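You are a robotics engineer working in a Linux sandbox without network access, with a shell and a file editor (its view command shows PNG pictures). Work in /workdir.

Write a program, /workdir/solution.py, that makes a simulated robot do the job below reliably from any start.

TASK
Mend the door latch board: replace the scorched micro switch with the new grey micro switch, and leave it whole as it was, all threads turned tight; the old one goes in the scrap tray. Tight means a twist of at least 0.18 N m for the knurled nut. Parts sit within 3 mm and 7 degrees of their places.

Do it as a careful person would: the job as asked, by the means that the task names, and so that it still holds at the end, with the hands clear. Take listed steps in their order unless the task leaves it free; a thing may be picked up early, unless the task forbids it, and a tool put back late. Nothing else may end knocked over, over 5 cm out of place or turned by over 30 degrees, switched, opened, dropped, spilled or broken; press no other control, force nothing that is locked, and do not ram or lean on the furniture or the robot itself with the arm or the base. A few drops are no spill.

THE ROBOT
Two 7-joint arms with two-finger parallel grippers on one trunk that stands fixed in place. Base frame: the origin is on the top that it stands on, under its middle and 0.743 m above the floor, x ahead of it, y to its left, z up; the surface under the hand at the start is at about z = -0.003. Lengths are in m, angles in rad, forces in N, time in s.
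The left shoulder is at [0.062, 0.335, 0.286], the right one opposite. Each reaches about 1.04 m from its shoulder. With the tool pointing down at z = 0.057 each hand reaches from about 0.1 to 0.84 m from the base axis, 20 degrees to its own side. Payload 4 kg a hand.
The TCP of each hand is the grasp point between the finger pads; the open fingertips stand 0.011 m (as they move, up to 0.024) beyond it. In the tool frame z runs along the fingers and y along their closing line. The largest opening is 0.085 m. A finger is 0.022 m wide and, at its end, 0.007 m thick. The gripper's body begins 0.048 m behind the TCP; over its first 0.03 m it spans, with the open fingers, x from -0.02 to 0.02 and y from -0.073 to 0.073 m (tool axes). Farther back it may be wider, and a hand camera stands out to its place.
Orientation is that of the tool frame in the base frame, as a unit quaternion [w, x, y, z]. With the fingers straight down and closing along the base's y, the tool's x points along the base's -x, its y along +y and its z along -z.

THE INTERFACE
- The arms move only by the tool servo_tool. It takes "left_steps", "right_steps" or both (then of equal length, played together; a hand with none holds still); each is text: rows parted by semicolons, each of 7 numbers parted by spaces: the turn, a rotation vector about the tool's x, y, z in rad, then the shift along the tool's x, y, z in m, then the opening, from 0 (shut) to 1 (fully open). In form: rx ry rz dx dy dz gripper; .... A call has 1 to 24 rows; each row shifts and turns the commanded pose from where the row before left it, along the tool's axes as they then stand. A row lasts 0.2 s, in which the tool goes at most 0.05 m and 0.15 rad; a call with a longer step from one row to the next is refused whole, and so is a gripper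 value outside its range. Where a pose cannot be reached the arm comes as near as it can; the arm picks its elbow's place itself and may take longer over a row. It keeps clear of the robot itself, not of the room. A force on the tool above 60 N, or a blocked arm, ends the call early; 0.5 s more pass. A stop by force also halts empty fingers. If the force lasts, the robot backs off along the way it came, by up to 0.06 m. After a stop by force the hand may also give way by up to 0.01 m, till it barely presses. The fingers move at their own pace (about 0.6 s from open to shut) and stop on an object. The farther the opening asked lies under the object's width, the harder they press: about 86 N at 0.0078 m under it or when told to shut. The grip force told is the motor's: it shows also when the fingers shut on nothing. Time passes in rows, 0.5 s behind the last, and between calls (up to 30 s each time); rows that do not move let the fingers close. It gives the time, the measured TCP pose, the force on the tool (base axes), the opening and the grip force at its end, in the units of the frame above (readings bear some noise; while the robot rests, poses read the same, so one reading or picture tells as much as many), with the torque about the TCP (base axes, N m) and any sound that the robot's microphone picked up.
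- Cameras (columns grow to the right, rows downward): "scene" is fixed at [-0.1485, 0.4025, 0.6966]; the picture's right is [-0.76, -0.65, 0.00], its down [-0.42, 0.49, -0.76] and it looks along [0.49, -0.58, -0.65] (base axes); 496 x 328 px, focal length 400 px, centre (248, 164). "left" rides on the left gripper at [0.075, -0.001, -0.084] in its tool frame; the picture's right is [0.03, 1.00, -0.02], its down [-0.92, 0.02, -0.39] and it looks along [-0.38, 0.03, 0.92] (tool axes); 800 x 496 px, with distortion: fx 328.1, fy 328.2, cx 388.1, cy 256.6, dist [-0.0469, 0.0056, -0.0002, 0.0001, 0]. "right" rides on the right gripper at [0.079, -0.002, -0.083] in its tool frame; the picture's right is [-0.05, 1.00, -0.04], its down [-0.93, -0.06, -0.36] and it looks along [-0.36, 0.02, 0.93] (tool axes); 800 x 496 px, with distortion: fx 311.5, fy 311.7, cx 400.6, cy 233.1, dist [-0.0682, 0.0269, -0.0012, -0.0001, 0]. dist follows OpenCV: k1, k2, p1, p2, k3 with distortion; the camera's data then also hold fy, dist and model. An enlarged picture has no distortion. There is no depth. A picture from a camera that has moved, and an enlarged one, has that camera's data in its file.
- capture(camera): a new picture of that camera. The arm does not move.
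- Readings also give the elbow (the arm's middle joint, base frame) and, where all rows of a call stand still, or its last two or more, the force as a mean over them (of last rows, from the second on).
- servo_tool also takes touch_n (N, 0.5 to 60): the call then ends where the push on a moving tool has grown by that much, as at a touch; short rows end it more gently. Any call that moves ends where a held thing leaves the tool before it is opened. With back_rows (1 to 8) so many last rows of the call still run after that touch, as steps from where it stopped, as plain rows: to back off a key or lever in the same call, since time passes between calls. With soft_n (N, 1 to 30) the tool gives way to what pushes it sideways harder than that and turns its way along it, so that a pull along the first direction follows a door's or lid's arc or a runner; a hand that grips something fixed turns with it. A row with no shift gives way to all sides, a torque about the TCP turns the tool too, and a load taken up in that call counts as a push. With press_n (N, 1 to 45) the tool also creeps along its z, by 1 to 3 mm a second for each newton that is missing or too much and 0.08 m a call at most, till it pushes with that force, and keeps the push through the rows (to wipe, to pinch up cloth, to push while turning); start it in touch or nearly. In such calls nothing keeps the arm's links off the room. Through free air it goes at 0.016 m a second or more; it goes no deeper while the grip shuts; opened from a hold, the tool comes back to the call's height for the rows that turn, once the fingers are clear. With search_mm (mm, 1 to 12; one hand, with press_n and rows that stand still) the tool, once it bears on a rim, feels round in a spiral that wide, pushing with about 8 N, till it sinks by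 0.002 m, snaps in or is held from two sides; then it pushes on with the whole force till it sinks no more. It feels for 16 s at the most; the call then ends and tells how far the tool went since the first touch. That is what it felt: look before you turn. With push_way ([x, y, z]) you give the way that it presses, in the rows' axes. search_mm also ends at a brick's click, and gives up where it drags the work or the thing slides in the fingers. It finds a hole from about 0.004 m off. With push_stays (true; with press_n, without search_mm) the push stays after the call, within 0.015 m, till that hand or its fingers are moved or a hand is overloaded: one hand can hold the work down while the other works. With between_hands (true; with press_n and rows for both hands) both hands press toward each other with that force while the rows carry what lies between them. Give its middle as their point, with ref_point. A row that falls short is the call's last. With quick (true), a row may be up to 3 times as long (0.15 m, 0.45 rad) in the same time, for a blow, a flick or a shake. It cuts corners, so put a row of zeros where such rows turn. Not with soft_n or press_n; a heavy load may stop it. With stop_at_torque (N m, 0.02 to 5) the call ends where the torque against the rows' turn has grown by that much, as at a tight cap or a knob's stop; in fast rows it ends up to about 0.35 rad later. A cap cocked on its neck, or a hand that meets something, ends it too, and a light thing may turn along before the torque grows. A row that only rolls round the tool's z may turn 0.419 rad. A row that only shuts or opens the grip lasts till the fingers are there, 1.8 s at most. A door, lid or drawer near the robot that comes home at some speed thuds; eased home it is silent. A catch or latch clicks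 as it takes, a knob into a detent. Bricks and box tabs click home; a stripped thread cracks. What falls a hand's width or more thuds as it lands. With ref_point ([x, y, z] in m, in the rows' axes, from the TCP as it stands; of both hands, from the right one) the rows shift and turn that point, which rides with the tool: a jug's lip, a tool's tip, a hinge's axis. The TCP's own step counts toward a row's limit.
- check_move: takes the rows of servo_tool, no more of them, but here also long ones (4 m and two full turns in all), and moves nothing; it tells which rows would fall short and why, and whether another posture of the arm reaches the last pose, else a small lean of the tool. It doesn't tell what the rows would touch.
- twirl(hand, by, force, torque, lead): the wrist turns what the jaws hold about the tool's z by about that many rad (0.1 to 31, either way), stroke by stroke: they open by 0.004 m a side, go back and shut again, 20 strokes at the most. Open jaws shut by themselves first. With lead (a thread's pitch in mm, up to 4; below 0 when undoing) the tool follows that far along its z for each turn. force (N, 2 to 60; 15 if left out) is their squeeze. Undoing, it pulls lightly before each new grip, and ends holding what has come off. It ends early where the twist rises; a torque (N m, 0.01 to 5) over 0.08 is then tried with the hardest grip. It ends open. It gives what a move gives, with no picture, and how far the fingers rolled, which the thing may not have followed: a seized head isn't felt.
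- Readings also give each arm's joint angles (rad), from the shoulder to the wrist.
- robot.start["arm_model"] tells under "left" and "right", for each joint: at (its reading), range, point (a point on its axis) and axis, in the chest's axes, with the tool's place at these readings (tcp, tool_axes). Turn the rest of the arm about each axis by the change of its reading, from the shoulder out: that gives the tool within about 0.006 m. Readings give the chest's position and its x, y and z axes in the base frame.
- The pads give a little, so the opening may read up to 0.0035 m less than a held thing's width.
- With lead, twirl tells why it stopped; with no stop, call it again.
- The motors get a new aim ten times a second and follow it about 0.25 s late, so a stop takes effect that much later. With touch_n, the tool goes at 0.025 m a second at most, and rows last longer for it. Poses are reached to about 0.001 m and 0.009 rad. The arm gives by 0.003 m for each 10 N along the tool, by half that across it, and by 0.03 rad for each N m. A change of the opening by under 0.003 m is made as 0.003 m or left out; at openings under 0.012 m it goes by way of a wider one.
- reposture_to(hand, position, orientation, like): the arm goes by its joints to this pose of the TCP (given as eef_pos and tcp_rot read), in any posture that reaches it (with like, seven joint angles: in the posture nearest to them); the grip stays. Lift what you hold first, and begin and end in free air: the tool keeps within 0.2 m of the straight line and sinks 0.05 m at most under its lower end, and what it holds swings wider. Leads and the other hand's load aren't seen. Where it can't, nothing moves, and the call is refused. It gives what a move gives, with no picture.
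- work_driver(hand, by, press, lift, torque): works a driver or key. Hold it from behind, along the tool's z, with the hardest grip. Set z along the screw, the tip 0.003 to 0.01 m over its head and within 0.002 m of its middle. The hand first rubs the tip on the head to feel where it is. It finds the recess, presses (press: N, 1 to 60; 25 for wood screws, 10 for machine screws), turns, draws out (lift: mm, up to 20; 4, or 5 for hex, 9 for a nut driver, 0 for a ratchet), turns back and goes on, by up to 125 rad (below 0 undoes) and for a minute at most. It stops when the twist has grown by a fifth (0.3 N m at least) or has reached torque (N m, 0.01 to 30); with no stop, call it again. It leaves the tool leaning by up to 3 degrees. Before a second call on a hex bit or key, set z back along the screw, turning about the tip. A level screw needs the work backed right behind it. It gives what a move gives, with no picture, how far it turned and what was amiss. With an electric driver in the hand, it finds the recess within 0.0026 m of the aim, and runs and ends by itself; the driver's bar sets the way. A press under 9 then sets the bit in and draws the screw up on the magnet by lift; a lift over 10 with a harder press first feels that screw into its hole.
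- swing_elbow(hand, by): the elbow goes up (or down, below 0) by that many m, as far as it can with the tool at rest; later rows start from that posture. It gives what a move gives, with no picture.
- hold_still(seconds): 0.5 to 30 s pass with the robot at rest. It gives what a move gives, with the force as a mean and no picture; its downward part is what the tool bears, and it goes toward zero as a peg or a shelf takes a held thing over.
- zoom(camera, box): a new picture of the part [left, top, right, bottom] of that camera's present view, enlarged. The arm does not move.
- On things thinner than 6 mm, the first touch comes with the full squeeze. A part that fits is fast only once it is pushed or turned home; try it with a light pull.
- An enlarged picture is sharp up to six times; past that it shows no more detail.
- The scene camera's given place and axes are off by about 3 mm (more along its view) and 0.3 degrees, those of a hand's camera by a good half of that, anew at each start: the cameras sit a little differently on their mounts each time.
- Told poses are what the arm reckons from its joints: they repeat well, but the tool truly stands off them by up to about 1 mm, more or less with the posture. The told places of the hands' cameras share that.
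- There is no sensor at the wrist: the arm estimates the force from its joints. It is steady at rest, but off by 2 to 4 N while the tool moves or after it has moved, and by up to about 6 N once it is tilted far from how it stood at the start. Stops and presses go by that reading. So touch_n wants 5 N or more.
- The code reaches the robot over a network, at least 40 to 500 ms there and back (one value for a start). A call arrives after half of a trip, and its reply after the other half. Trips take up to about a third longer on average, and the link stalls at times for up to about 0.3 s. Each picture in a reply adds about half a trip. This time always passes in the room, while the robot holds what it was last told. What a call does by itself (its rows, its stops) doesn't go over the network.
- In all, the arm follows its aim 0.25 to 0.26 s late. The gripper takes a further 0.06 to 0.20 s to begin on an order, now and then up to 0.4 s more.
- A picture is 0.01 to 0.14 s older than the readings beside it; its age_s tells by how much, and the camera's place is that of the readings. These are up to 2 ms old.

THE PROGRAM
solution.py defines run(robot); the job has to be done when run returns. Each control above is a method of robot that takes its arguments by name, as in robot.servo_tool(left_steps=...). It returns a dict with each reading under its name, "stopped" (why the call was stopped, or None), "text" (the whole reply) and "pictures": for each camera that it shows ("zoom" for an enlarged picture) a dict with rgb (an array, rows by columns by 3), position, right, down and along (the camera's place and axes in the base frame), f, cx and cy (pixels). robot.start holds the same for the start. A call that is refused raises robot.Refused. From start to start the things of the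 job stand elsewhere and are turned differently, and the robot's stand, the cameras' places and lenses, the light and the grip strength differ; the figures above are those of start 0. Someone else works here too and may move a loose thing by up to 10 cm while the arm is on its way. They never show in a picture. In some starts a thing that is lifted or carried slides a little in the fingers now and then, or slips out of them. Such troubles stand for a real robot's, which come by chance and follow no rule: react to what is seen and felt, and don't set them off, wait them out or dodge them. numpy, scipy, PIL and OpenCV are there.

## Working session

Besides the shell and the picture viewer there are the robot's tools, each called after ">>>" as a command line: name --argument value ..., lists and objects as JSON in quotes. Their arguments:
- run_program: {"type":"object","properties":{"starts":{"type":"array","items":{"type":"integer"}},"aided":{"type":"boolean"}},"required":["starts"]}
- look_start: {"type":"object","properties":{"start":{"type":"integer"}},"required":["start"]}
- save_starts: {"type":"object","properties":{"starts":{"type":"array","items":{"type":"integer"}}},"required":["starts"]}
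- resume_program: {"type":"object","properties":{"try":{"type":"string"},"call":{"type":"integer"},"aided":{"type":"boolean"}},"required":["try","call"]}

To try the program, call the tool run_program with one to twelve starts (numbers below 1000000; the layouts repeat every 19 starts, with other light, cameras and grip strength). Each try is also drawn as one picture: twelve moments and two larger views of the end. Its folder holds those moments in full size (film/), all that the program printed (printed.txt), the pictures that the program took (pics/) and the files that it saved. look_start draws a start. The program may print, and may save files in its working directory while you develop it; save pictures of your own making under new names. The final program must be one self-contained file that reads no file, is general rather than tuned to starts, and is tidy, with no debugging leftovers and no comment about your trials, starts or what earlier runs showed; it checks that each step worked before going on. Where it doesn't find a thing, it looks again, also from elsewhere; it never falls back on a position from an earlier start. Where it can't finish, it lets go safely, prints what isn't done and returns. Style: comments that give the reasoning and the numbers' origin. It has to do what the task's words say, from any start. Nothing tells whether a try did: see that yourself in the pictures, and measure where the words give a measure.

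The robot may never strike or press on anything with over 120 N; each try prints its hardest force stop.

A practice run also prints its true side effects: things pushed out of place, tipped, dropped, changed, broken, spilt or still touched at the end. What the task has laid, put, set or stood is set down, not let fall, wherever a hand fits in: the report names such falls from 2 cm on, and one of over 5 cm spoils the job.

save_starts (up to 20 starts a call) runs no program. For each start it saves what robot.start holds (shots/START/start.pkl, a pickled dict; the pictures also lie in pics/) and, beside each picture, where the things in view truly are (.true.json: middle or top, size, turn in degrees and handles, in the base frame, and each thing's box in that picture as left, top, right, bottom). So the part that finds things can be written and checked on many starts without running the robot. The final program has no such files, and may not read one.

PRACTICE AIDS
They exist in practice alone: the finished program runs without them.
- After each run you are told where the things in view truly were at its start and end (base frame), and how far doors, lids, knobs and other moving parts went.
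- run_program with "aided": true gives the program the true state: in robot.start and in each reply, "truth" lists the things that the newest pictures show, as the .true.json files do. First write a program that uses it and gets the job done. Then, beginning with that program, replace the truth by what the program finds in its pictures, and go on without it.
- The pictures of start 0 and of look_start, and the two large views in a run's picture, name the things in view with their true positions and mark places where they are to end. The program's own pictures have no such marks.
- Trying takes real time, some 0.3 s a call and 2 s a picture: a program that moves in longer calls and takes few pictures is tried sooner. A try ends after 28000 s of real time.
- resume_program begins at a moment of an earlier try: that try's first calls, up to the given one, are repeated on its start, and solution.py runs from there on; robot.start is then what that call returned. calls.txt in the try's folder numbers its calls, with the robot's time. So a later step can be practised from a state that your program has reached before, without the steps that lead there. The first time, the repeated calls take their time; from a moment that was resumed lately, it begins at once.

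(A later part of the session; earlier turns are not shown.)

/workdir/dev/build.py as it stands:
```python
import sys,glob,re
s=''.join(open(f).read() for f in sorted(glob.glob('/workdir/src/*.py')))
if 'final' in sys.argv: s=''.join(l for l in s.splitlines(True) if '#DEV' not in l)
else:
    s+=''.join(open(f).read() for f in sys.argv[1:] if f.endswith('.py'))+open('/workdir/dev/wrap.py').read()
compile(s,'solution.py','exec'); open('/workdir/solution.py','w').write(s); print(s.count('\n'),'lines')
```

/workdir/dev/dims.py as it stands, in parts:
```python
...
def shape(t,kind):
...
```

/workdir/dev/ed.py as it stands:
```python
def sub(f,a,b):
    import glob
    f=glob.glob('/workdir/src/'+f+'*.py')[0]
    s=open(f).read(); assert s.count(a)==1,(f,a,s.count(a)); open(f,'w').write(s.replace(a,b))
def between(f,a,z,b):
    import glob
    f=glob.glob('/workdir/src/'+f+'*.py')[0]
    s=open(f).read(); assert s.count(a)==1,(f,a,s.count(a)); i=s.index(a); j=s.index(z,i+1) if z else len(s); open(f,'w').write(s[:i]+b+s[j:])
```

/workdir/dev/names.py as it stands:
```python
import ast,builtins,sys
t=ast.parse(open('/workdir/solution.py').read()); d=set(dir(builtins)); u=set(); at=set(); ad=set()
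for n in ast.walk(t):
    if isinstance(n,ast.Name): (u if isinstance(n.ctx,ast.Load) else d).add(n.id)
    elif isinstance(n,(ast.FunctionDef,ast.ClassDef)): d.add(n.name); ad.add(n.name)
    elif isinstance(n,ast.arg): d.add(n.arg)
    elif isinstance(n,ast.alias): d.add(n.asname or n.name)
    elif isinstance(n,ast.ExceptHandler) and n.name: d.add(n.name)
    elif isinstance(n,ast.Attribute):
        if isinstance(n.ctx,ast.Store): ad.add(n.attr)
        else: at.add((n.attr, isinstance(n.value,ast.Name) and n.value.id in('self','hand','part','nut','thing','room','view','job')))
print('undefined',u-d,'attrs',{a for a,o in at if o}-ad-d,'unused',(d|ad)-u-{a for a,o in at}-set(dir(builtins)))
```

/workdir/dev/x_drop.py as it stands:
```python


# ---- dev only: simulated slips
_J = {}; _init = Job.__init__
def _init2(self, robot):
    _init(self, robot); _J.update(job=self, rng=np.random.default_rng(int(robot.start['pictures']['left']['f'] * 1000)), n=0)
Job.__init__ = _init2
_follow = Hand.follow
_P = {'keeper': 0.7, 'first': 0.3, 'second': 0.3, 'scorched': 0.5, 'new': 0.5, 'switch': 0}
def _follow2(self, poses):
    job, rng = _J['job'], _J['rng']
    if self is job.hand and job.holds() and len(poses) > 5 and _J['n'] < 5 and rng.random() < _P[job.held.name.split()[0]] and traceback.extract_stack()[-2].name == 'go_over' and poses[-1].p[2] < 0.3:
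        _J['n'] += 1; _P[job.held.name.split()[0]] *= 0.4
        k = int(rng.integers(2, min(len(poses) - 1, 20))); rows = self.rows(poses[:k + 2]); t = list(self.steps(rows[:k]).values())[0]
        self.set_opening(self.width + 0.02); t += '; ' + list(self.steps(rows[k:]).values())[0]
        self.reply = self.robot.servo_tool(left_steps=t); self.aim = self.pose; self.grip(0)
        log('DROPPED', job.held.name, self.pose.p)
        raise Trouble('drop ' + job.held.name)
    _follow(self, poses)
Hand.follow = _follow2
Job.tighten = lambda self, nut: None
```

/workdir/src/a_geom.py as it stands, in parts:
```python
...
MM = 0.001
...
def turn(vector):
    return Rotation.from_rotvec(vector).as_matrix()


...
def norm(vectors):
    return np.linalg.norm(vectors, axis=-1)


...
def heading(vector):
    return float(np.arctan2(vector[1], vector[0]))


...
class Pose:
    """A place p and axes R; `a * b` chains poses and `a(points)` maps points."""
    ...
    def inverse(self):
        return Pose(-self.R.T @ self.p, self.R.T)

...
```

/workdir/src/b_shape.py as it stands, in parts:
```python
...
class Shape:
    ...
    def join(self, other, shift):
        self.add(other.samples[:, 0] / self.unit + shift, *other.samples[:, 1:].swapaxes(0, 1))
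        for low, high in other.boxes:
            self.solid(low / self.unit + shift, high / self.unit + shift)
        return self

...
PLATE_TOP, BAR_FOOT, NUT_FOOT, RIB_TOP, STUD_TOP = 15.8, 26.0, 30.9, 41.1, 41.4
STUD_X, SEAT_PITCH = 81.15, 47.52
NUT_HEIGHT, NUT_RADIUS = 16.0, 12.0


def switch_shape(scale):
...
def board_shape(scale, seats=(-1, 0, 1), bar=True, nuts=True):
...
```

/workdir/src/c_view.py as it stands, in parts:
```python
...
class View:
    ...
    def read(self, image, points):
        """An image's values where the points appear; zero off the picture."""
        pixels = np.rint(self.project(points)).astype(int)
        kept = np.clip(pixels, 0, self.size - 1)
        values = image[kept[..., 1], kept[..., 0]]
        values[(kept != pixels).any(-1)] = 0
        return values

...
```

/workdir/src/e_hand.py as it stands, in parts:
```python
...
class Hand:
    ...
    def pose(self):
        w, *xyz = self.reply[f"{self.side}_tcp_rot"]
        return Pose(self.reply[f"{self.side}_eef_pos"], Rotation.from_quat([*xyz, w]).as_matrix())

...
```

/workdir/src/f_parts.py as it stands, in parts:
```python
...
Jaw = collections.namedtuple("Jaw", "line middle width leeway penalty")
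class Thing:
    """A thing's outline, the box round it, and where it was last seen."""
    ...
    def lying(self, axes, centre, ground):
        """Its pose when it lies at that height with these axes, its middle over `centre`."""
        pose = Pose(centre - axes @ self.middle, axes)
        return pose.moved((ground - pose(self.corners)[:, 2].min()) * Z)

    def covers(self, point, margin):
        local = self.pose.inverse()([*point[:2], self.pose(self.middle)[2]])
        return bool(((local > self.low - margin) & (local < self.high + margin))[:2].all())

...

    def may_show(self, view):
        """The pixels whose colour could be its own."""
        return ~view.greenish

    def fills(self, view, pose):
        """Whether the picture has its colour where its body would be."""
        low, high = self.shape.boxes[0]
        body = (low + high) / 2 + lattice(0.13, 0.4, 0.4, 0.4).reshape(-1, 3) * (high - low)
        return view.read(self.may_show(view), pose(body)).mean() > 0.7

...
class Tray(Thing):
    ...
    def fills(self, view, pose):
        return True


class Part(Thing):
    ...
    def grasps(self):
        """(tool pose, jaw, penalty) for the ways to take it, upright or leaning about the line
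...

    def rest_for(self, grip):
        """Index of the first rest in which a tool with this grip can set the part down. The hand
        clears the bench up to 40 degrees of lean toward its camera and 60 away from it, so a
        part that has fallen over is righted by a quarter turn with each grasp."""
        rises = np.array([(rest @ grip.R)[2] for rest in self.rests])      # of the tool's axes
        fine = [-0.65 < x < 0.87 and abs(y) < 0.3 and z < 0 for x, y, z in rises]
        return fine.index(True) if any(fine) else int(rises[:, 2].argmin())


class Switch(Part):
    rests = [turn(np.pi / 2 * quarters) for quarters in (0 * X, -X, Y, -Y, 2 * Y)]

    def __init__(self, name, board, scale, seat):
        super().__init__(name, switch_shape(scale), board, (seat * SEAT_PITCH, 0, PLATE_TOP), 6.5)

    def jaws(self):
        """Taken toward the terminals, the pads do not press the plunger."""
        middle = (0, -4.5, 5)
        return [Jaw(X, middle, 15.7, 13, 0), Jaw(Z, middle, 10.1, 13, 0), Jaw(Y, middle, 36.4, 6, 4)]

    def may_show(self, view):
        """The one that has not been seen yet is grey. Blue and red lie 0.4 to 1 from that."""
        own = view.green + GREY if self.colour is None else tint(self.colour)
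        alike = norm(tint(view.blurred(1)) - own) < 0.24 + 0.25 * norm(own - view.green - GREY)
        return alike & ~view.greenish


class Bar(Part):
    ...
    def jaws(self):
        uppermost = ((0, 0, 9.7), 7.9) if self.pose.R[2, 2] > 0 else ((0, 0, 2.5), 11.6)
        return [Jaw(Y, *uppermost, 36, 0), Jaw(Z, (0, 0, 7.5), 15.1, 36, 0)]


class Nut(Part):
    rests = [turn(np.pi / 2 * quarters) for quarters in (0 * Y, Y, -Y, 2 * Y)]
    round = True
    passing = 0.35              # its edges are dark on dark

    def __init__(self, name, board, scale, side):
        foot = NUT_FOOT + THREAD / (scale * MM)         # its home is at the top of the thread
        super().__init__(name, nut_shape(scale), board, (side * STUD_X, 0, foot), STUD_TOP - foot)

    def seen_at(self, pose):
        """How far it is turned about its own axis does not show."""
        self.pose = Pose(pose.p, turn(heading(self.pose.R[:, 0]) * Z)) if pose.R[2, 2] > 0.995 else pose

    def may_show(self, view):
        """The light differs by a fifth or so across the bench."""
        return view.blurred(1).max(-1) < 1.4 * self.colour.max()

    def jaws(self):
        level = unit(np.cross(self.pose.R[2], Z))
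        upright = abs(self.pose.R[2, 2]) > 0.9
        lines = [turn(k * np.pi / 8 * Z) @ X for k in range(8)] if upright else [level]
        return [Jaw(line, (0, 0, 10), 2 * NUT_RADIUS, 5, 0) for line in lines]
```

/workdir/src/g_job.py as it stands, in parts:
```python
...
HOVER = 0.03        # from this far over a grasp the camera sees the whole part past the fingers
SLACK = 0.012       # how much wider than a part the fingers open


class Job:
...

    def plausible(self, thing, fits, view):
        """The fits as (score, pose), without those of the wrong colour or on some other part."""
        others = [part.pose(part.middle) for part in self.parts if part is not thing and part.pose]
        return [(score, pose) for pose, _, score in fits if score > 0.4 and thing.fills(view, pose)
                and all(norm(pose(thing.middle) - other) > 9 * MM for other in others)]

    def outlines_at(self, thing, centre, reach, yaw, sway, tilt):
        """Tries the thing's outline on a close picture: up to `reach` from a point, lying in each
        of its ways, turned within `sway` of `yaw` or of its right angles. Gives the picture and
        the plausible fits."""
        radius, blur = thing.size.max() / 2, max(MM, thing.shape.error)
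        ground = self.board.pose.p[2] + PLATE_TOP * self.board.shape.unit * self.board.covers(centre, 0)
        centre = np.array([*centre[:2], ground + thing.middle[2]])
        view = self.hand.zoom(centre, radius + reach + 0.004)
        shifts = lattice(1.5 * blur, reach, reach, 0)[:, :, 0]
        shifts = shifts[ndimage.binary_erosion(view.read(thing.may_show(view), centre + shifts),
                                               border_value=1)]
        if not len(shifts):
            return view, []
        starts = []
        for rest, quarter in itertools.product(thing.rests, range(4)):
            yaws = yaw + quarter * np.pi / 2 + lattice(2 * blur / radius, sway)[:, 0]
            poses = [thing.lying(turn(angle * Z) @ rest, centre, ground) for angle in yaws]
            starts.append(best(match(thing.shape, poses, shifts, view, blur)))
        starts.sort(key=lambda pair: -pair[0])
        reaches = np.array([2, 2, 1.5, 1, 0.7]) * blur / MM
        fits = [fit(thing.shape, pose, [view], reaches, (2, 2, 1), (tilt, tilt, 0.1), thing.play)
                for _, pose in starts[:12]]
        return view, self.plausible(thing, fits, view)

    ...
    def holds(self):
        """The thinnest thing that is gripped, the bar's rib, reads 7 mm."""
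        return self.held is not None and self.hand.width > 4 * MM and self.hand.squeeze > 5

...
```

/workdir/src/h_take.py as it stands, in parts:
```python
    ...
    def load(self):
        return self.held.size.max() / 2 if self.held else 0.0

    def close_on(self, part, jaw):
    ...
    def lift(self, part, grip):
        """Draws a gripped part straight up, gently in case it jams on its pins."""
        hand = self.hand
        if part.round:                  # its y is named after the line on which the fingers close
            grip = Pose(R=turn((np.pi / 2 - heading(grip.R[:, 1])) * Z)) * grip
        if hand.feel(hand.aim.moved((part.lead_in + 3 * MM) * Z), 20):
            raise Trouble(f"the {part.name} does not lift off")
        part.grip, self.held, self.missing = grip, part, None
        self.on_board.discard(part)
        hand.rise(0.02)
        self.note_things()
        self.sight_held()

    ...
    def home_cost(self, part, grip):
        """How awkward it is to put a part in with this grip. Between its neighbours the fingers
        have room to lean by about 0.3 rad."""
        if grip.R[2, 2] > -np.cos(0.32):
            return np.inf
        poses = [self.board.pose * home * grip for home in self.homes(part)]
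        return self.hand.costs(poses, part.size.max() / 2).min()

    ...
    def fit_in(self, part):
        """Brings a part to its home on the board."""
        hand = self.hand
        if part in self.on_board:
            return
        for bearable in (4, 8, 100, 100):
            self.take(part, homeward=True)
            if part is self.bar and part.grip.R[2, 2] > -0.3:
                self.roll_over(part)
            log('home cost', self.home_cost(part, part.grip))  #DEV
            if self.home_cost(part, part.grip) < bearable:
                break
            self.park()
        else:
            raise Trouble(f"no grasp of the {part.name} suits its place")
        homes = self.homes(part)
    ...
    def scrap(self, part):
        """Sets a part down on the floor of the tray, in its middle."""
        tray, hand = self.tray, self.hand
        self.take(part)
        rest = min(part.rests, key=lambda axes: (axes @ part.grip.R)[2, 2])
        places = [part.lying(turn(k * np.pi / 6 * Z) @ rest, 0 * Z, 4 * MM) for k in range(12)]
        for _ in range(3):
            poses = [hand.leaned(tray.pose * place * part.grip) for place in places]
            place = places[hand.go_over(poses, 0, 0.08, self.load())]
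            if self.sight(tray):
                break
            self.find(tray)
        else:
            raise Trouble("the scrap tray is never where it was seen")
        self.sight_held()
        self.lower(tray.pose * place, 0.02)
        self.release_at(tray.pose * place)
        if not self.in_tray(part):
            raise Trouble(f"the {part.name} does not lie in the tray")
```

```bash
cd /workdir && cp -r src src_ctx5 && cat > /tmp/e1.py <<'EOF'
exec(open('/workdir/dev/ed.py').read())
sub('f_', '''    def rest_for(self, grip):
''', '''    def squared(self, grip):
        """The same grip, in the part's handiest axes."""
        return grip

    def rest_for(self, grip):
''')
sub('f_', '''        rises = np.array([(rest @ grip.R)[2] for rest in self.rests])      # of the tool's axes
''', '''        rises = np.array(self.rests)[:, 2] @ self.squared(grip).R           # of the tool's axes
''')
sub('f_', "(0 * X, -X, Y, -Y, 2 * Y)]", "(0 * X, -X, Y, -Y, 2 * Y, X)]")
sub('f_', "(0 * Y, Y, -Y, 2 * Y)]", "(0 * Y, Y, 2 * Y)]")
sub('f_', '''    def may_show(self, view):
        """The light differs''', '''    def squared(self, grip):
        """Its y is named after the line on which the fingers close, its x after their lean."""
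        line = grip.R[:, 1] * (1 if grip.R[2, 0] < 0 else -1)
        return Pose(R=turn((np.pi / 2 - heading(line)) * Z)) * grip

    def may_show(self, view):
        """The light differs''')
sub('f_', '''    def jaws(self):
        uppermost = ((0, 0, 9.7), 7.9) if self.pose.R[2, 2] > 0 else ((0, 0, 2.5), 11.6)
        return [Jaw(Y, *uppermost, 36, 0), Jaw(Z, (0, 0, 7.5), 15.1, 36, 0)]
''', '''    def jaws(self):
        """It is taken by an end only where no finger fits beside its rib."""
        uppermost = ((0, 0, 9.7), 7.9) if self.pose.R[2, 2] > 0 else ((0, 0, 2.5), 11.6)
        ends = [Jaw(line, (x, 0, 2.5), width, 5, 15)
                for x in (-76, 76) for line, width in ((Y, 11.6), (Z, 5))]
        return [Jaw(Y, *uppermost, 36, 0), Jaw(Z, (0, 0, 7.5), 15.1, 36, 0), *ends]
''')
sub('h_', '''        if part.round:                  # its y is named after the line on which the fingers close
            grip = Pose(R=turn((np.pi / 2 - heading(grip.R[:, 1])) * Z)) * grip
''', '')
sub('h_', "part.grip, self.held, self.missing = grip, part, None", "part.grip, self.held, self.missing = part.squared(grip), part, None")
sub('h_', '''        return self.held.size.max() / 2 if self.held else 0.0
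''', '''        """How far the held part reaches out along the tool's x."""
        part = self.held
        return np.abs(part.grip.inverse()(part.corners)[:, 0]).max() if part else 0.0
''')
sub('h_', '''        have room to lean by about 0.3 rad."""
        if grip.R[2, 2] > -np.cos(0.32):
''', '''        have room to lean by about 0.3 rad."""
        if grip.R[2, 2] > -np.cos(0.32) or abs(grip.p[0]) > OFF_MIDDLE:
''')
sub('h_', "if part is self.bar and part.grip.R[2, 2] > -0.3:", "if part is self.bar and part.grip.R[2, 2] > -0.3 and abs(part.grip.p[0]) < OFF_MIDDLE:")
sub('g_', '''SLACK = 0.012       # how much wider than a part the fingers open
''', '''SLACK = 0.012       # how much wider than a part the fingers open
OFF_MIDDLE = 0.05   # held farther out than this, the bar is held by an end and may droop
''')
sub('g_', '''        """The thinnest thing that is gripped, the bar's rib, reads 7 mm."""
        return self.held is not None and self.hand.width > 4 * MM and self.hand.squeeze > 5''',
'''        """The thinnest thing that is gripped, the bar's end, reads 3 to 5 mm."""
        return self.held is not None and self.hand.width > 2 * MM and self.hand.squeeze > 5''')
between('g_', '    def plausible(', '    def outlines_at', '''    def plausible(self, thing, fits, view):
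        """The fits as (score, pose), without those that have the wrong colour, lie on some
        other part or sink into the bench."""
        others = [part.pose(part.middle) for part in self.parts if part is not thing and part.pose]
        return [(score, pose) for pose, _, score in fits if score > 0.4 and thing.fills(view, pose)
                and all(norm(pose(thing.middle) - other) > 9 * MM for other in others)
                and pose(thing.shape.samples[:, 0])[:, 2].min() > self.board.pose.p[2] - 4 * MM]

    def ground_at(self, point):
        """The height of the bench, or of the board's plate or the tray's floor on it."""
        if self.board.covers(point, 0):
            return self.board.pose.p[2] + PLATE_TOP * self.board.shape.unit
        return self.board.pose.p[2] + (TRAY_FLOOR if self.tray.pose and self.tray.covers(point, 0) else 0)

''')
sub('g_', "        ground = self.board.pose.p[2] + PLATE_TOP * self.board.shape.unit * self.board.covers(centre, 0)\n",
 "        ground = self.board.pose.p[2] if thing is self.tray else self.ground_at(centre)\n")
sub('b_', "NUT_HEIGHT, NUT_RADIUS = 16.0, 12.0\n", "NUT_HEIGHT, NUT_RADIUS = 16.0, 12.0\nTRAY_FLOOR = 4 * MM\n")
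sub('h_', "@ rest, 0 * Z, 4 * MM)", "@ rest, 0 * Z, TRAY_FLOOR)")
EOF
python3 /tmp/e1.py && python3 dev/build.py dev/x_drop.py && python3 dev/names.py && cat > /tmp/t1.py <<'EOF'
import glob
exec(''.join(open(f).read() for f in sorted(glob.glob('/workdir/src/*.py'))))
b=Thing('b',board_shape(1),Pose())
for cls,args in ((Nut,('n',b,1,1)),(Switch,('s',b,1,0))):
  p=cls(*args)
  for i,r in enumerate(p.rests):
    p.pose=p.lying(turn(0.7*Z)@r,np.array([.3,0,0]),0)
    print(cls.__name__,i,collections.Counter(p.rest_for(p.pose.inverse()*g[0]) for g in p.grasps()))
EOF
python3 /tmp/t1.py; grep -B3 "sight keeper" runs/020_start*/log.txt | grep go_over | cut -c1-100
```

```text
1949 lines
undefined set() attrs set() unused {'__mul__', '__getattr__', 'n', '__call__', '_'}
Nut 0 Counter({0: 144})
Nut 1 Counter({1: 16, 0: 2})
Nut 2 Counter({2: 112, 1: 32})
Switch 0 Counter({0: 36})
Switch 1 Counter({1: 34, 0: 2})
Switch 2 Counter({2: 32, 1: 2, 0: 2})
Switch 3 Counter({3: 32, 1: 2, 0: 2})
Switch 4 Counter({4: 30, 1: 2, 2: 2, 3: 2})
Switch 5 Counter({5: 28, 0: 2, 4: 2, 2: 2, 3: 2})
runs/020_start101/log.txt-    go_over 3 18 cost 0.005087 gap [0.035 0.087] route gap [0.035 0.057] t
runs/020_start101/log.txt-    go_over 3 18 cost 0.01833 gap [0.037 0.116] route gap [0.059 0.082] to
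runs/020_start102/log.txt-    go_over 3 18 cost 0.08945 gap [0.035 0.157] route gap [0.035 0.157] to
runs/020_start102/log.txt-    go_over 3 18 cost 0.01129 gap [0.043 0.096] route gap [0.055 0.084] to
runs/020_start103/log.txt-    go_over 12 18 cost 0.5159 gap [0.025 0.442] route gap [0.025 0.274] to
runs/020_start103/log.txt-    go_over 12 18 cost 0.5189 gap [0.034 0.428] route gap [0.051 0.379] to
runs/020_start106/log.txt-    go_over 3 18 cost 0.1035 gap [0.035 0.138] route gap [0.035 0.051] top
runs/020_start106/log.txt-    go_over 3 18 cost 0.04977 gap [0.051 0.066] route gap [0.054 0.071] to
runs/020_start110/log.txt-    go_over 3 18 cost 0.06743 gap [0.035 0.168] route gap [0.035 0.164] to
runs/020_start110/log.txt-    go_over 3 18 cost 0.01788 gap [0.033 0.06] route gap [0.052 0.06] top 
runs/020_start111/log.txt-    go_over 3 18 cost 0.1559 gap [0.035 0.123] route gap [0.035 0.088] top
runs/020_start111/log.txt-    go_over 3 18 cost 0.04644 gap [0.049 0.058] route gap [0.065 0.058] to
runs/020_start112/log.txt-    go_over 3 18 cost 0.1083 gap [0.035 0.123] route gap [0.035 0.105] top
runs/020_start112/log.txt-    go_over 3 18 cost 0.001291 gap [0.048 0.036] route gap [0.055 0.043] t
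runs/020_start98/log.txt-    go_over 3 18 cost 0.1005 gap [0.035 0.135] route gap [0.035 0.053] top 
runs/020_start98/log.txt-    go_over 3 18 cost 0.07425 gap [0.051 0.03] route gap [0.054 0.038] top 
```

>>> run_program --starts '[113,105,107,114,115,116,117,119]' --aided true

```text
start 113: the program ran to its end; ended at 773 s after 425 calls; force stops 0; side effects: none; picture: runs/024_start113/film.png
truly, at the start (base frame, m): cam lever middle [0.249, -0.064, 0.02], turned -85.0 degrees; cam lever middle [0.257, -0.152, 0.02], turned -85.0 degrees; red micro switch middle [0.207, -0.056, 0.02], turned -175.0 degrees; grey micro switch middle [0.117, -0.207, 0.004], turned -110.0 degrees; blue micro switch middle [0.215, -0.146, 0.02], turned -175.0 degrees; keeper bar middle [0.215, -0.1, 0.032], turned -85.0 degrees; knurled nut middle [0.208, -0.023, 0.038], turned 162.0 degrees; knurled nut middle [0.221, -0.177, 0.037], turned -7.0 degrees; scorched micro switch middle [0.211, -0.101, 0.02], turned -175.0 degrees; latch scrap top [0.249, 0.16, 0.003], turned -81.0 degrees; latch leaflet middle [0.52, -0.178, 0.139], turned -84.0 degrees; pepper mill middle [0.252, -0.296, 0.09], turned -41.0 degrees; travel mug middle [0.595, -0.534, 0.087], turned 140.0 degrees; switch carton middle [0.559, 0.311, 0.035], turned -77.0 degrees; kitchen cleaner spray middle [0.35, 0.399, 0.135], turned 52.0 degrees; scrap tray middle [0.249, 0.16, 0.013], turned -81.0 degrees
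truly, at the end (base frame, m): cam lever middle [0.249, -0.064, 0.02], turned -85.0 degrees; cam lever middle [0.257, -0.152, 0.02], turned -85.0 degrees; red micro switch middle [0.207, -0.056, 0.02], turned -175.0 degrees; grey micro switch middle [0.21, -0.102, 0.02], turned -175.0 degrees; blue micro switch middle [0.215, -0.146, 0.02], turned -175.0 degrees; keeper bar middle [0.215, -0.1, 0.032], turned -85.0 degrees; knurled nut middle [0.208, -0.023, 0.041], turned 130.0 degrees; knurled nut middle [0.221, -0.177, 0.041], turned -86.0 degrees; scorched micro switch middle [0.249, 0.16, 0.008], turned -171.0 degrees; latch scrap top [0.249, 0.16, 0.003], turned -81.0 degrees; scrap tray middle [0.249, 0.16, 0.013], turned -81.0 degrees
Setback: drop keeper bar
Setback: drop scorched switch
Setback: drop first nut
The board is mended.

start 105: the program ran to its end; ended at 677 s after 422 calls; force stops 0; side effects: none; picture: runs/024_start105/film.png
truly, at the start (base frame, m): cam lever middle [0.281, -0.008, 0.014], turned -86.0 degrees; cam lever middle [0.287, -0.095, 0.014], turned -86.0 degrees; red micro switch middle [0.239, 0.0, 0.013], turned -176.0 degrees; grey micro switch middle [0.319, 0.062, -0.001], turned 90.0 degrees; blue micro switch middle [0.246, -0.088, 0.013], turned -176.0 degrees; keeper bar middle [0.246, -0.043, 0.026], turned -86.0 degrees; knurled nut middle [0.24, 0.033, 0.03], turned -86.0 degrees; knurled nut middle [0.252, -0.119, 0.03], turned -86.0 degrees; scorched micro switch middle [0.242, -0.044, 0.013], turned -176.0 degrees; latch scrap top [0.304, 0.226, -0.002], turned -100.0 degrees; latch leaflet middle [0.493, -0.143, 0.13], turned -94.0 degrees; scrap tray middle [0.304, 0.226,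 0.007], turned -100.0 degrees; pepper mill middle [0.333, 0.413, 0.084], turned -124.0 degrees; cleaner bottle middle [0.5, -0.505, 0.12], turned -131.0 degrees; switch carton middle [0.537, 0.457, 0.031], turned -21.0 degrees
truly, at the end (base frame, m): cam lever middle [0.281, -0.008, 0.014], turned -86.0 degrees; cam lever middle [0.287, -0.095, 0.014], turned -86.0 degrees; red micro switch middle [0.239, 0.0, 0.013], turned -176.0 degrees; grey micro switch middle [0.242, -0.044, 0.013], turned -175.0 degrees; blue micro switch middle [0.246, -0.088, 0.013], turned -176.0 degrees; keeper bar middle [0.247, -0.042, 0.026], turned -85.0 degrees; knurled nut middle [0.24, 0.033, 0.034], turned 107.0 degrees; knurled nut middle [0.252, -0.119, 0.034], turned -58.0 degrees; scorched micro switch middle [0.307, 0.225, 0.002], turned -160.0 degrees; latch scrap top [0.304, 0.226, -0.002], turned -100.0 degrees; pepper mill middle [0.333, 0.413, 0.084], turned -124.0 degrees; scrap tray middle [0.304, 0.226, 0.007], turned -100.0 degrees
Setback: drop first nut
Setback: drop second nut
Setback: drop new switch
Setback: drop new switch
Setback: drop keeper bar
The board is mended.

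start 107: the program ran to its end; ended at 761 s after 404 calls; force stops 0; side effects: none; picture: runs/024_start107/film.png
truly, at the start (base frame, m): cam lever middle [0.401, 0.057, 0.021], turned -174.0 degrees; cam lever middle [0.312, 0.047, 0.021], turned -174.0 degrees; red micro switch middle [0.408, 0.1, 0.02], turned 96.0 degrees; grey micro switch middle [0.546, 0.052, 0.005], turned 175.0 degrees; blue micro switch middle [0.318, 0.09, 0.02], turned 96.0 degrees; keeper bar middle [0.364, 0.091, 0.032], turned -174.0 degrees; knurled nut middle [0.442, 0.099, 0.039], turned -152.0 degrees; knurled nut middle [0.287, 0.083, 0.037], turned -174.0 degrees; scorched micro switch middle [0.363, 0.095, 0.02], turned 96.0 degrees; latch scrap top [0.644, 0.06, 0.004], turned -168.0 degrees; latch leaflet middle [0.488, -0.172, 0.135], turned -167.0 degrees; travel mug middle [0.79, 0.323, 0.087], turned 90.0 degrees; scrap tray middle [0.644, 0.06, 0.013], turned -168.0 degrees
truly, at the end (base frame, m): cam lever middle [0.401, 0.057, 0.021], turned -174.0 degrees; cam lever middle [0.312, 0.047, 0.021], turned -174.0 degrees; red micro switch middle [0.408, 0.1, 0.02], turned 96.0 degrees; grey micro switch middle [0.363, 0.095, 0.02], turned 96.0 degrees; blue micro switch middle [0.318, 0.09, 0.02], turned 96.0 degrees; keeper bar middle [0.365, 0.091, 0.032], turned -174.0 degrees; knurled nut middle [0.442, 0.099, 0.042], turned -158.0 degrees; knurled nut middle [0.287, 0.083, 0.042], turned 82.0 degrees; scorched micro switch middle [0.644, 0.061, 0.008], turned 162.0 degrees; latch scrap top [0.646, 0.059, 0.004], turned -168.0 degrees
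Setback: drop second nut
Setback: drop keeper bar
Setback: drop scorched switch
The board is mended.

start 114: the program ran to its end; ended at 1282 s after 641 calls; force stops 0; side effects: none; picture: runs/024_start114/film.png
truly, at the start (base frame, m): cam lever middle [0.246, -0.081, 0.017], turned -88.0 degrees; cam lever middle [0.249, -0.169, 0.017], turned -88.0 degrees; red micro switch middle [0.204, -0.071, 0.017], turned -178.0 degrees; grey micro switch middle [0.119, -0.171, 0.002], turned -8.0 degrees; blue micro switch middle [0.207, -0.16, 0.017], turned -178.0 degrees; keeper bar middle [0.21, -0.115, 0.029], turned -88.0 degrees; knurled nut middle [0.207, -0.038, 0.033], turned -88.0 degrees; knurled nut middle [0.213, -0.191, 0.034], turned 6.0 degrees; scorched micro switch middle [0.206, -0.116, 0.017], turned -178.0 degrees; latch scrap top [0.264, 0.134, 0.001], turned -97.0 degrees; latch leaflet middle [0.505, -0.094, 0.14], turned -95.0 degrees; switch carton middle [0.514, 0.298, 0.031], turned -118.0 degrees; vinegar bottle middle [0.387, 0.355, 0.134], turned -50.0 degrees; scrap tray middle [0.264, 0.134, 0.01], turned -97.0 degrees
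truly, at the end (base frame, m): cam lever middle [0.246, -0.082, 0.017], turned -90.0 degrees; cam lever middle [0.249, -0.169, 0.017], turned -88.0 degrees; red micro switch middle [0.204, -0.071, 0.017], turned -178.0 degrees; grey micro switch middle [0.206, -0.116, 0.017], turned -178.0 degrees; blue micro switch middle [0.207, -0.16, 0.017], turned -178.0 degrees; keeper bar middle [0.21, -0.115, 0.029], turned -88.0 degrees; knurled nut middle [0.207, -0.038, 0.037], turned 118.0 degrees; scorched micro switch middle [0.261, 0.136, 0.005], turned 84.0 degrees; latch scrap top [0.261, 0.136, 0.001], turned -96.0 degrees; vinegar bottle middle [0.387, 0.355, 0.134], turned -50.0 degrees; switch carton middle [0.514, 0.298, 0.031], turned -118.0 degrees; scrap tray middle [0.261, 0.136, 0.01], turned -96.0 degrees
Setback: drop first nut
Setback: drop scorched switch
Setback: the scorched switch slipped out of the fingers
Setback: drop scorched switch
Setback: drop new switch
Setback: drop keeper bar
The board is mended.

start 115: the program ran to its end; ended at 826 s after 506 calls; force stops 0; side effects: none; picture: runs/024_start115/film.png
truly, at the start (base frame, m): cam lever middle [0.264, -0.131, 0.017], turned -86.0 degrees; cam lever middle [0.269, -0.219, 0.017], turned -86.0 degrees; red micro switch middle [0.222, -0.122, 0.016], turned -176.0 degrees; grey micro switch middle [0.127, -0.244, 0.001], turned 37.0 degrees; blue micro switch middle [0.227, -0.212, 0.016], turned -176.0 degrees; keeper bar middle [0.228, -0.166, 0.029], turned -86.0 degrees; knurled nut middle [0.224, -0.089, 0.033], turned -86.0 degrees; knurled nut middle [0.233, -0.243, 0.033], turned -86.0 degrees; scorched micro switch middle [0.224, -0.167,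 0.016], turned -176.0 degrees; latch scrap top [0.289, 0.103, 0.0], turned -85.0 degrees; travel mug middle [0.594, 0.09, 0.084], turned -101.0 degrees; latch leaflet middle [0.468, -0.263, 0.134], turned -97.0 degrees; bleach bottle middle [0.529, -0.697, 0.13], turned -116.0 degrees; switch carton middle [0.543, 0.265, 0.03], turned -24.0 degrees; cordless drill middle [0.151, -0.635, 0.107], turned -67.0 degrees; scrap tray middle [0.289, 0.103, 0.01], turned -85.0 degrees
truly, at the end (base frame, m): cam lever middle [0.264, -0.131, 0.017], turned -86.0 degrees; cam lever middle [0.269, -0.219, 0.017], turned -86.0 degrees; red micro switch middle [0.222, -0.122, 0.016], turned -176.0 degrees; grey micro switch middle [0.225, -0.167, 0.016], turned -177.0 degrees; blue micro switch middle [0.227, -0.212, 0.016], turned -176.0 degrees; keeper bar middle [0.229, -0.166, 0.029], turned -86.0 degrees; knurled nut middle [0.224, -0.089, 0.038], turned 38.0 degrees; knurled nut middle [0.233, -0.243, 0.038], turned -154.0 degrees; scorched micro switch middle [0.297, 0.104, 0.005], turned -175.0 degrees; latch scrap top [0.289, 0.103, 0.0], turned -85.0 degrees; travel mug middle [0.594, 0.09, 0.084], turned -101.0 degrees; scrap tray middle [0.289, 0.103, 0.01], turned -85.0 degrees; switch carton middle [0.543, 0.265, 0.03], turned -24.0 degrees
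Setback: drop new switch
Setback: drop new switch
Setback: drop second nut
Setback: drop second nut
The board is mended.

start 116: the program ran to its end; ended at 3470 s after 749 calls; force stops 0; side effects: none; picture: runs/024_start116/film.png
truly, at the start (base frame, m): cam lever middle [0.241, -0.104, 0.022], turned -49.0 degrees; cam lever middle [0.302, -0.175, 0.022], turned -49.0 degrees; red micro switch middle [0.199, -0.123, 0.021], turned -139.0 degrees; grey micro switch middle [0.237, 0.016, 0.005], turned 111.0 degrees; blue micro switch middle [0.262, -0.196, 0.021], turned -139.0 degrees; keeper bar middle [0.233, -0.156, 0.034], turned -49.0 degrees; knurled nut middle [0.18, -0.094, 0.04], turned 89.0 degrees; knurled nut middle [0.286, -0.218, 0.039], turned 128.0 degrees; scorched micro switch middle [0.231, -0.159, 0.021], turned -139.0 degrees; latch scrap top [0.113, 0.088, 0.004], turned -41.0 degrees; latch leaflet middle [0.509, -0.024, 0.128], turned -38.0 degrees; cleaner bottle middle [0.506, -0.356, 0.126], turned -172.0 degrees; bleach bottle middle [0.277, -0.412, 0.133], turned 164.0 degrees; cordless drill middle [0.747, -0.317, 0.111], turned -74.0 degrees
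truly, at the end (base frame, m): cam lever middle [0.241, -0.104, 0.022], turned -49.0 degrees; cam lever middle [0.302, -0.175, 0.022], turned -49.0 degrees; red micro switch middle [0.199, -0.123, 0.021], turned -139.0 degrees; grey micro switch middle [0.231, -0.159, 0.021], turned -142.0 degrees; blue micro switch middle [0.262, -0.196, 0.021], turned -139.0 degrees; keeper bar middle [0.19, -0.161, 0.008], turned -52.0 degrees; knurled nut middle [0.219, 0.048, 0.012], turned 74.0 degrees; knurled nut middle [0.22, -0.26, 0.008], turned -134.0 degrees; scorched micro switch middle [0.114, 0.088, 0.009], turned -101.0 degrees; latch scrap top [0.113, 0.088, 0.004], turned -41.0 degrees; bleach bottle middle [0.277, -0.412, 0.133], turned 164.0 degrees; cleaner bottle middle [0.506, -0.356, 0.126], turned -172.0 degrees; scrap tray middle [0.113, 0.088, 0.013], turned -41.0 degrees; latch leaflet middle [0.509, -0.024, 0.128], turned -38.0 degrees
Setback: drop first nut
Setback: drop keeper bar
Setback: drop new switch
Setback: the fingers met something over the keeper bar
Setback: the fingers met something over the keeper bar
Setback: the fingers met something over the keeper bar
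Setback: the fingers met something over the keeper bar
Setback: the fingers met something over the keeper bar
Setback: the fingers met something over the keeper bar
Setback: the fingers met something over the keeper bar
Setback: the fingers met something over the keeper bar
Setback: the fingers met something over the keeper bar
Not done: put back the keeper bar; put on the first nut; put on the second nut; tighten the second nut; tighten the first nut; see that the old switch lies in the tray; take the hand away

start 117: the program ran to its end; ended at 1433 s after 759 calls; force stops 0; side effects: none; picture: runs/024_start117/film.png
truly, at the start (base frame, m): cam lever middle [0.303, -0.127, 0.015], turned -84.0 degrees; cam lever middle [0.313, -0.225, 0.015], turned -84.0 degrees; red micro switch middle [0.255, -0.119, 0.014], turned -174.0 degrees; grey micro switch middle [0.154, -0.155, -0.002], turned -150.0 degrees; blue micro switch middle [0.266, -0.219, 0.014], turned -174.0 degrees; keeper bar middle [0.265, -0.167, 0.028], turned -84.0 degrees; knurled nut middle [0.256, -0.082, 0.033], turned -84.0 degrees; knurled nut middle [0.274, -0.253, 0.034], turned 12.0 degrees; scorched micro switch middle [0.26, -0.169, 0.014], turned -174.0 degrees; latch scrap top [0.292, 0.098, -0.004], turned -84.0 degrees; latte mug middle [0.324, -0.403, 0.06], turned 65.0 degrees; latch leaflet middle [0.548, -0.096, 0.131], turned -77.0 degrees; switch carton middle [0.55, 0.275, 0.025], turned -78.0 degrees; scrap tray middle [0.292, 0.098, 0.006], turned -84.0 degrees
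truly, at the end (base frame, m): cam lever middle [0.303, -0.127, 0.015], turned -84.0 degrees; cam lever middle [0.313, -0.225, 0.015], turned -84.0 degrees; red micro switch middle [0.255, -0.12, 0.014], turned -173.0 degrees; grey micro switch middle [0.26, -0.17, 0.014], turned -174.0 degrees; blue micro switch middle [0.266, -0.219, 0.014], turned -174.0 degrees; keeper bar middle [0.12, -0.11, 0.0], turned -83.0 degrees; knurled nut middle [0.181, -0.041, 0.0], turned -57.0 degrees; knurled nut middle [0.181, -0.241, 0.0], turned 47.0 degrees; scorched micro switch middle [0.289, 0.098, 0.006], turned 96.0 degrees; latch scrap top [0.292, 0.098, -0.004], turned -84.0 degrees; scrap tray middle [0.292, 0.098, 0.006], turned -84.0 degrees; latte mug middle [0.324, -0.403, 0.06], turned 65.0 degrees; latch leaflet middle [0.548, -0.096, 0.131], turned -77.0 degrees
Setback: drop scorched switch
Setback: drop new switch
Setback: no grasp of the new switch suits its place
Setback: drop new switch
Setback: drop keeper bar
Setback: drop keeper bar
Setback: the keeper bar does not go into its place
Setback: the keeper bar does not go into its place
Setback: the keeper bar does not go into its place
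Setback: the keeper bar does not go into its place
Setback: the keeper bar does not go into its place
Setback: the keeper bar does not go into its place
Setback: the keeper bar does not go into its place
Not done: put back the keeper bar; put on the first nut; put on the second nut; tighten the second nut; tighten the first nut; see that the old switch lies in the tray; take the hand away

start 119: the program ran to its end; ended at 1407 s after 688 calls; force stops 0; side effects: none; picture: runs/024_start119/film.png
truly, at the start (base frame, m): cam lever middle [0.203, -0.163, 0.023], turned -91.0 degrees; cam lever middle [0.201, -0.265, 0.023], turned -91.0 degrees; red micro switch middle [0.155, -0.149, 0.022], turned 179.0 degrees; grey micro switch middle [0.199, -0.387, 0.005], turned -170.0 degrees; blue micro switch middle [0.153, -0.253, 0.022], turned 179.0 degrees; keeper bar middle [0.159, -0.2, 0.036], turned -91.0 degrees; knurled nut middle [0.161, -0.111, 0.043], turned 132.0 degrees; knurled nut middle [0.157, -0.288, 0.042], turned -91.0 degrees; scorched micro switch middle [0.154, -0.201, 0.022], turned 179.0 degrees; latch scrap top [0.24, 0.075, 0.003], turned -85.0 degrees; latch leaflet middle [0.481, -0.226, 0.13], turned -96.0 degrees; latte mug middle [0.52, -0.603, 0.067], turned -168.0 degrees; scrap tray middle [0.24, 0.075, 0.012], turned -85.0 degrees; switch carton middle [0.54, 0.266, 0.036], turned -43.0 degrees
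truly, at the end (base frame, m): cam lever middle [0.203, -0.163, 0.023], turned -91.0 degrees; cam lever middle [0.201, -0.265, 0.023], turned -91.0 degrees; red micro switch middle [0.155, -0.149, 0.022], turned 178.0 degrees; grey micro switch middle [0.153, -0.201, 0.022], turned 179.0 degrees; blue micro switch middle [0.153, -0.253, 0.022], turned 179.0 degrees; keeper bar middle [0.158, -0.2, 0.036], turned -91.0 degrees; knurled nut middle [0.161, -0.111, 0.047], turned -60.0 degrees; knurled nut middle [0.157, -0.288, 0.047], turned -51.0 degrees; scorched micro switch middle [0.241, 0.075, 0.009], turned -145.0 degrees; latch scrap top [0.24, 0.075, 0.003], turned -85.0 degrees; switch carton middle [0.54, 0.266, 0.036], turned -43.0 degrees
Setback: drop second nut
Setback: drop scorched switch
Setback: drop keeper bar
Setback: drop first nut
The board is mended.
```

```bash
cd /workdir && grep -nE "DROPPED|SETB|home cost|sight keeper|held keeper|lowered|searched|board near" runs/024_start117/log.txt | cut -c1-190 | sed -n '14,75p'; ls runs/024_start117/*held_keeper* | tail -4;  ls runs/024_start116/*comb2_keeper* | tail -2
```

```text
339:    home cost inf
348:    lowered [-0.771 0.446 0.652]
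361:    home cost inf
369:    lowered [0.352 -0.476 0.839]
382:    home cost inf
391:    lowered [-0.097 -0.264 0.594]
404:    home cost inf
412:    lowered [-0.309 -0.155 0.808]
416:    SETBACK Trouble('no grasp of the new switch suits its place') attempt><lambda>>fit_in
431:    home cost inf
440:    lowered [0.089 0.178 5.793]
454:    home cost 0
458:    DROPPED new switch [0.19 -0.187 0.102]
459:    SETBACK Trouble('drop new switch') attempt><lambda>>fit_in>go_over>_follow2
477:    home cost 0
481:    board near new switch score 0.81 [0.264 -0.168 -0.009] [-0.53 -0.68 -0.49] 
486:    lowered [0.44 0.246 0.789]
497:    sight keeper bar score 0.74 [0.08 -0.121 -0.008] [0.34 0.22 0.11] ERR [-0.3 0.3 0] yaw -113.9/-114.0 tilt 0.0/0
503:    held keeper bar score 0.74 [0.079 -0.12 0.032] [-0.04 0.07 -0.12] [-0 0 -0] ERR [-0.6 0.7 -0.3] yaw -114.1/-114.0 tilt 0.2/0
504:    home cost 0
508:    DROPPED keeper bar [0.128 -0.141 0.102]
509:    SETBACK Trouble('drop keeper bar') attempt><lambda>>fit_in>go_over>_follow2
518:    sight keeper bar score 0.77 [0.085 -0.123 -0.008] [0.68 0.82 0.43] ERR [-0.6 0.8 -0.2] yaw -111.3/-111.0 tilt 0.0/0
524:    held keeper bar score 0.74 [0.085 -0.123 0.03] [0.15 0.05 -0.19] [0 -0.01 -0] ERR [0 1 -0.8] yaw -111.2/-111.0 tilt 0.2/0
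525:    home cost 0
529:    DROPPED keeper bar [0.132 -0.142 0.102]
530:    SETBACK Trouble('drop keeper bar') attempt><lambda>>fit_in>go_over>_follow2
539:    sight keeper bar score 0.64 [0.148 -0.137 0.002] [0.22 0.46 1.23] ERR [2.1 8.3 2.7] yaw -105.3/-105.0 tilt 100.3/100
545:    held keeper bar score 0.67 [0.147 -0.137 0.04] [0.37 0.42 -0.13] [0.01 -0.02 -0] ERR [1.3 8.1 2.9] yaw -105.4/-106.0 tilt 90.6/101
551:    held keeper bar score 0.84 [0.327 0.158 0.359] [0.22 -0.18 -0.17] [0.01 0.04 0] ERR [-0.3 -5.4 6.4] yaw 90.6/90.0 tilt 76.2/85
564:    held keeper bar score 0.58 [0.329 0.156 0.357] [0.44 -0.2 -0.16] [0.01 0.01 0] ERR [-0 -6.5 3.1] yaw 90.7/91.0 tilt 35.9/37
565:    home cost 0
570:    board near keeper bar score 0.52 [0.264 -0.167 -0.008] [-0.07 0.04 -0.13] 
571:    held keeper bar score 0.58 [0.265 -0.166 0.06] [-0.81 0.09 -0.06] [-0 0.02 0] ERR [-1.2 7.6 -1.1] yaw -83.9/-84.0 tilt 1.4/1
575:    lowered [0.905 -0.523 16.78]
577:    searched -5.1
578:    SETBACK Trouble('the keeper bar does not go into its place') attempt><lambda>>fit_in
581:    held keeper bar score 0.60 [0.267 -0.176 0.056] [0.93 -0.08 -0.03] [-0 0.02 -0] ERR [-1.5 7.7 -1.2] yaw -86.0/-86.0 tilt 1.1/1
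584:    held keeper bar score 0.62 [0.08 -0.139 0.021] [0.45 0.03 -0.53] [0 0 -0] ERR [-6.3 3.3 -1.5] yaw -23.8/-24.0 tilt 0.7/1
589:    lowered [-0.231 -0.158 -0.291]
592:    sight keeper bar score 0.63 [0.079 -0.14 -0.008] [-1 0.27 -0.05] ERR [-6.1 3.1 -0.3] yaw -23.7/-24.0 tilt 0.0/0
595:    sight keeper bar score 0.64 [0.079 -0.14 -0.009] [0 0.08 -0.37] ERR [-6.1 3.2 -0.6] yaw -23.6/-24.0 tilt 0.0/0
601:    held keeper bar score 0.67 [0.079 -0.14 0.031] [-0.06 -0.03 -0.64] [0 0.01 0] ERR [-6.4 3.1 -1.1] yaw -23.7/-24.0 tilt 0.7/0
602:    home cost 0
605:    board near keeper bar score 0.57 [0.264 -0.167 -0.008] [-0.17 -0 -0.04] 
606:    held keeper bar score 0.58 [0.264 -0.166 0.06] [-0.69 -0.03 0.1] [0 0.01 0] ERR [-1.4 8 -1.1] yaw -83.7/-84.0 tilt 0.3/1
610:    lowered [1.07 -1.169 16.33]
612:    searched -1.2
613:    SETBACK Trouble('the keeper bar does not go into its place') attempt><lambda>>fit_in
616:    held keeper bar score 0.56 [0.266 -0.165 0.059] [-0.02 -0.05 0.05] [-0 -0.01 -0] ERR [-1.3 8.5 -1.6] yaw -83.5/-83.0 tilt 0.5/1
619:    held keeper bar score 0.56 [0.078 -0.14 0.02] [-0.6 -0 -0.19] [0 0.02 0] ERR [-9.2 -0.6 -1.3] yaw 6.5/7.0 tilt 1.5/1
624:    lowered [-1.24 -0.572 1.499]
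627:    sight keeper bar score 0.63 [0.081 -0.141 -0.009] [2.08 -0.13 -0.32] ERR [-6.8 -0.6 -0.5] yaw 6.8/7.0 tilt 0.0/0
630:    sight keeper bar score 0.65 [0.081 -0.14 -0.009] [0.14 0.12 -0.05] ERR [-6.7 -0.4 -0.6] yaw 6.8/7.0 tilt 0.0/0
636:    held keeper bar score 0.59 [0.081 -0.141 0.031] [-0.27 -0.04 -0.07] [0 0.02 0] ERR [-7.2 -1 -1.2] yaw 6.8/7.0 tilt 1.0/0
637:    home cost 0
640:    board near keeper bar score 0.65 [0.264 -0.167 -0.008] [0 -0 0] 
641:    held keeper bar score 0.49 [0.264 -0.166 0.06] [-0.93 0.07 -0.03] [-0 0.01 0] ERR [-1.4 8.2 -0.8] yaw -83.8/-84.0 tilt 0.4/1
645:    lowered [0.404 -1.221 15.37]
647:    searched -8.8
648:    SETBACK Trouble('the keeper bar does not go into its place') attempt><lambda>>fit_in
651:    held keeper bar score 0.61 [0.265 -0.175 0.057] [0.65 0.01 -0.02] [-0 0.02 -0] ERR [-1.4 7.7 -2.4] yaw -83.4/-83.0 tilt 8.0/6
runs/024_start117/o722_held_keeper_bar.jpg
runs/024_start117/o738_held_keeper_bar.jpg
runs/024_start117/o742_held_keeper_bar.jpg
runs/024_start117/o749_held_keeper_bar.jpg
runs/024_start116/o713_comb2_keeper_bar.jpg
runs/024_start116/o741_comb2_keeper_bar.jpg
```

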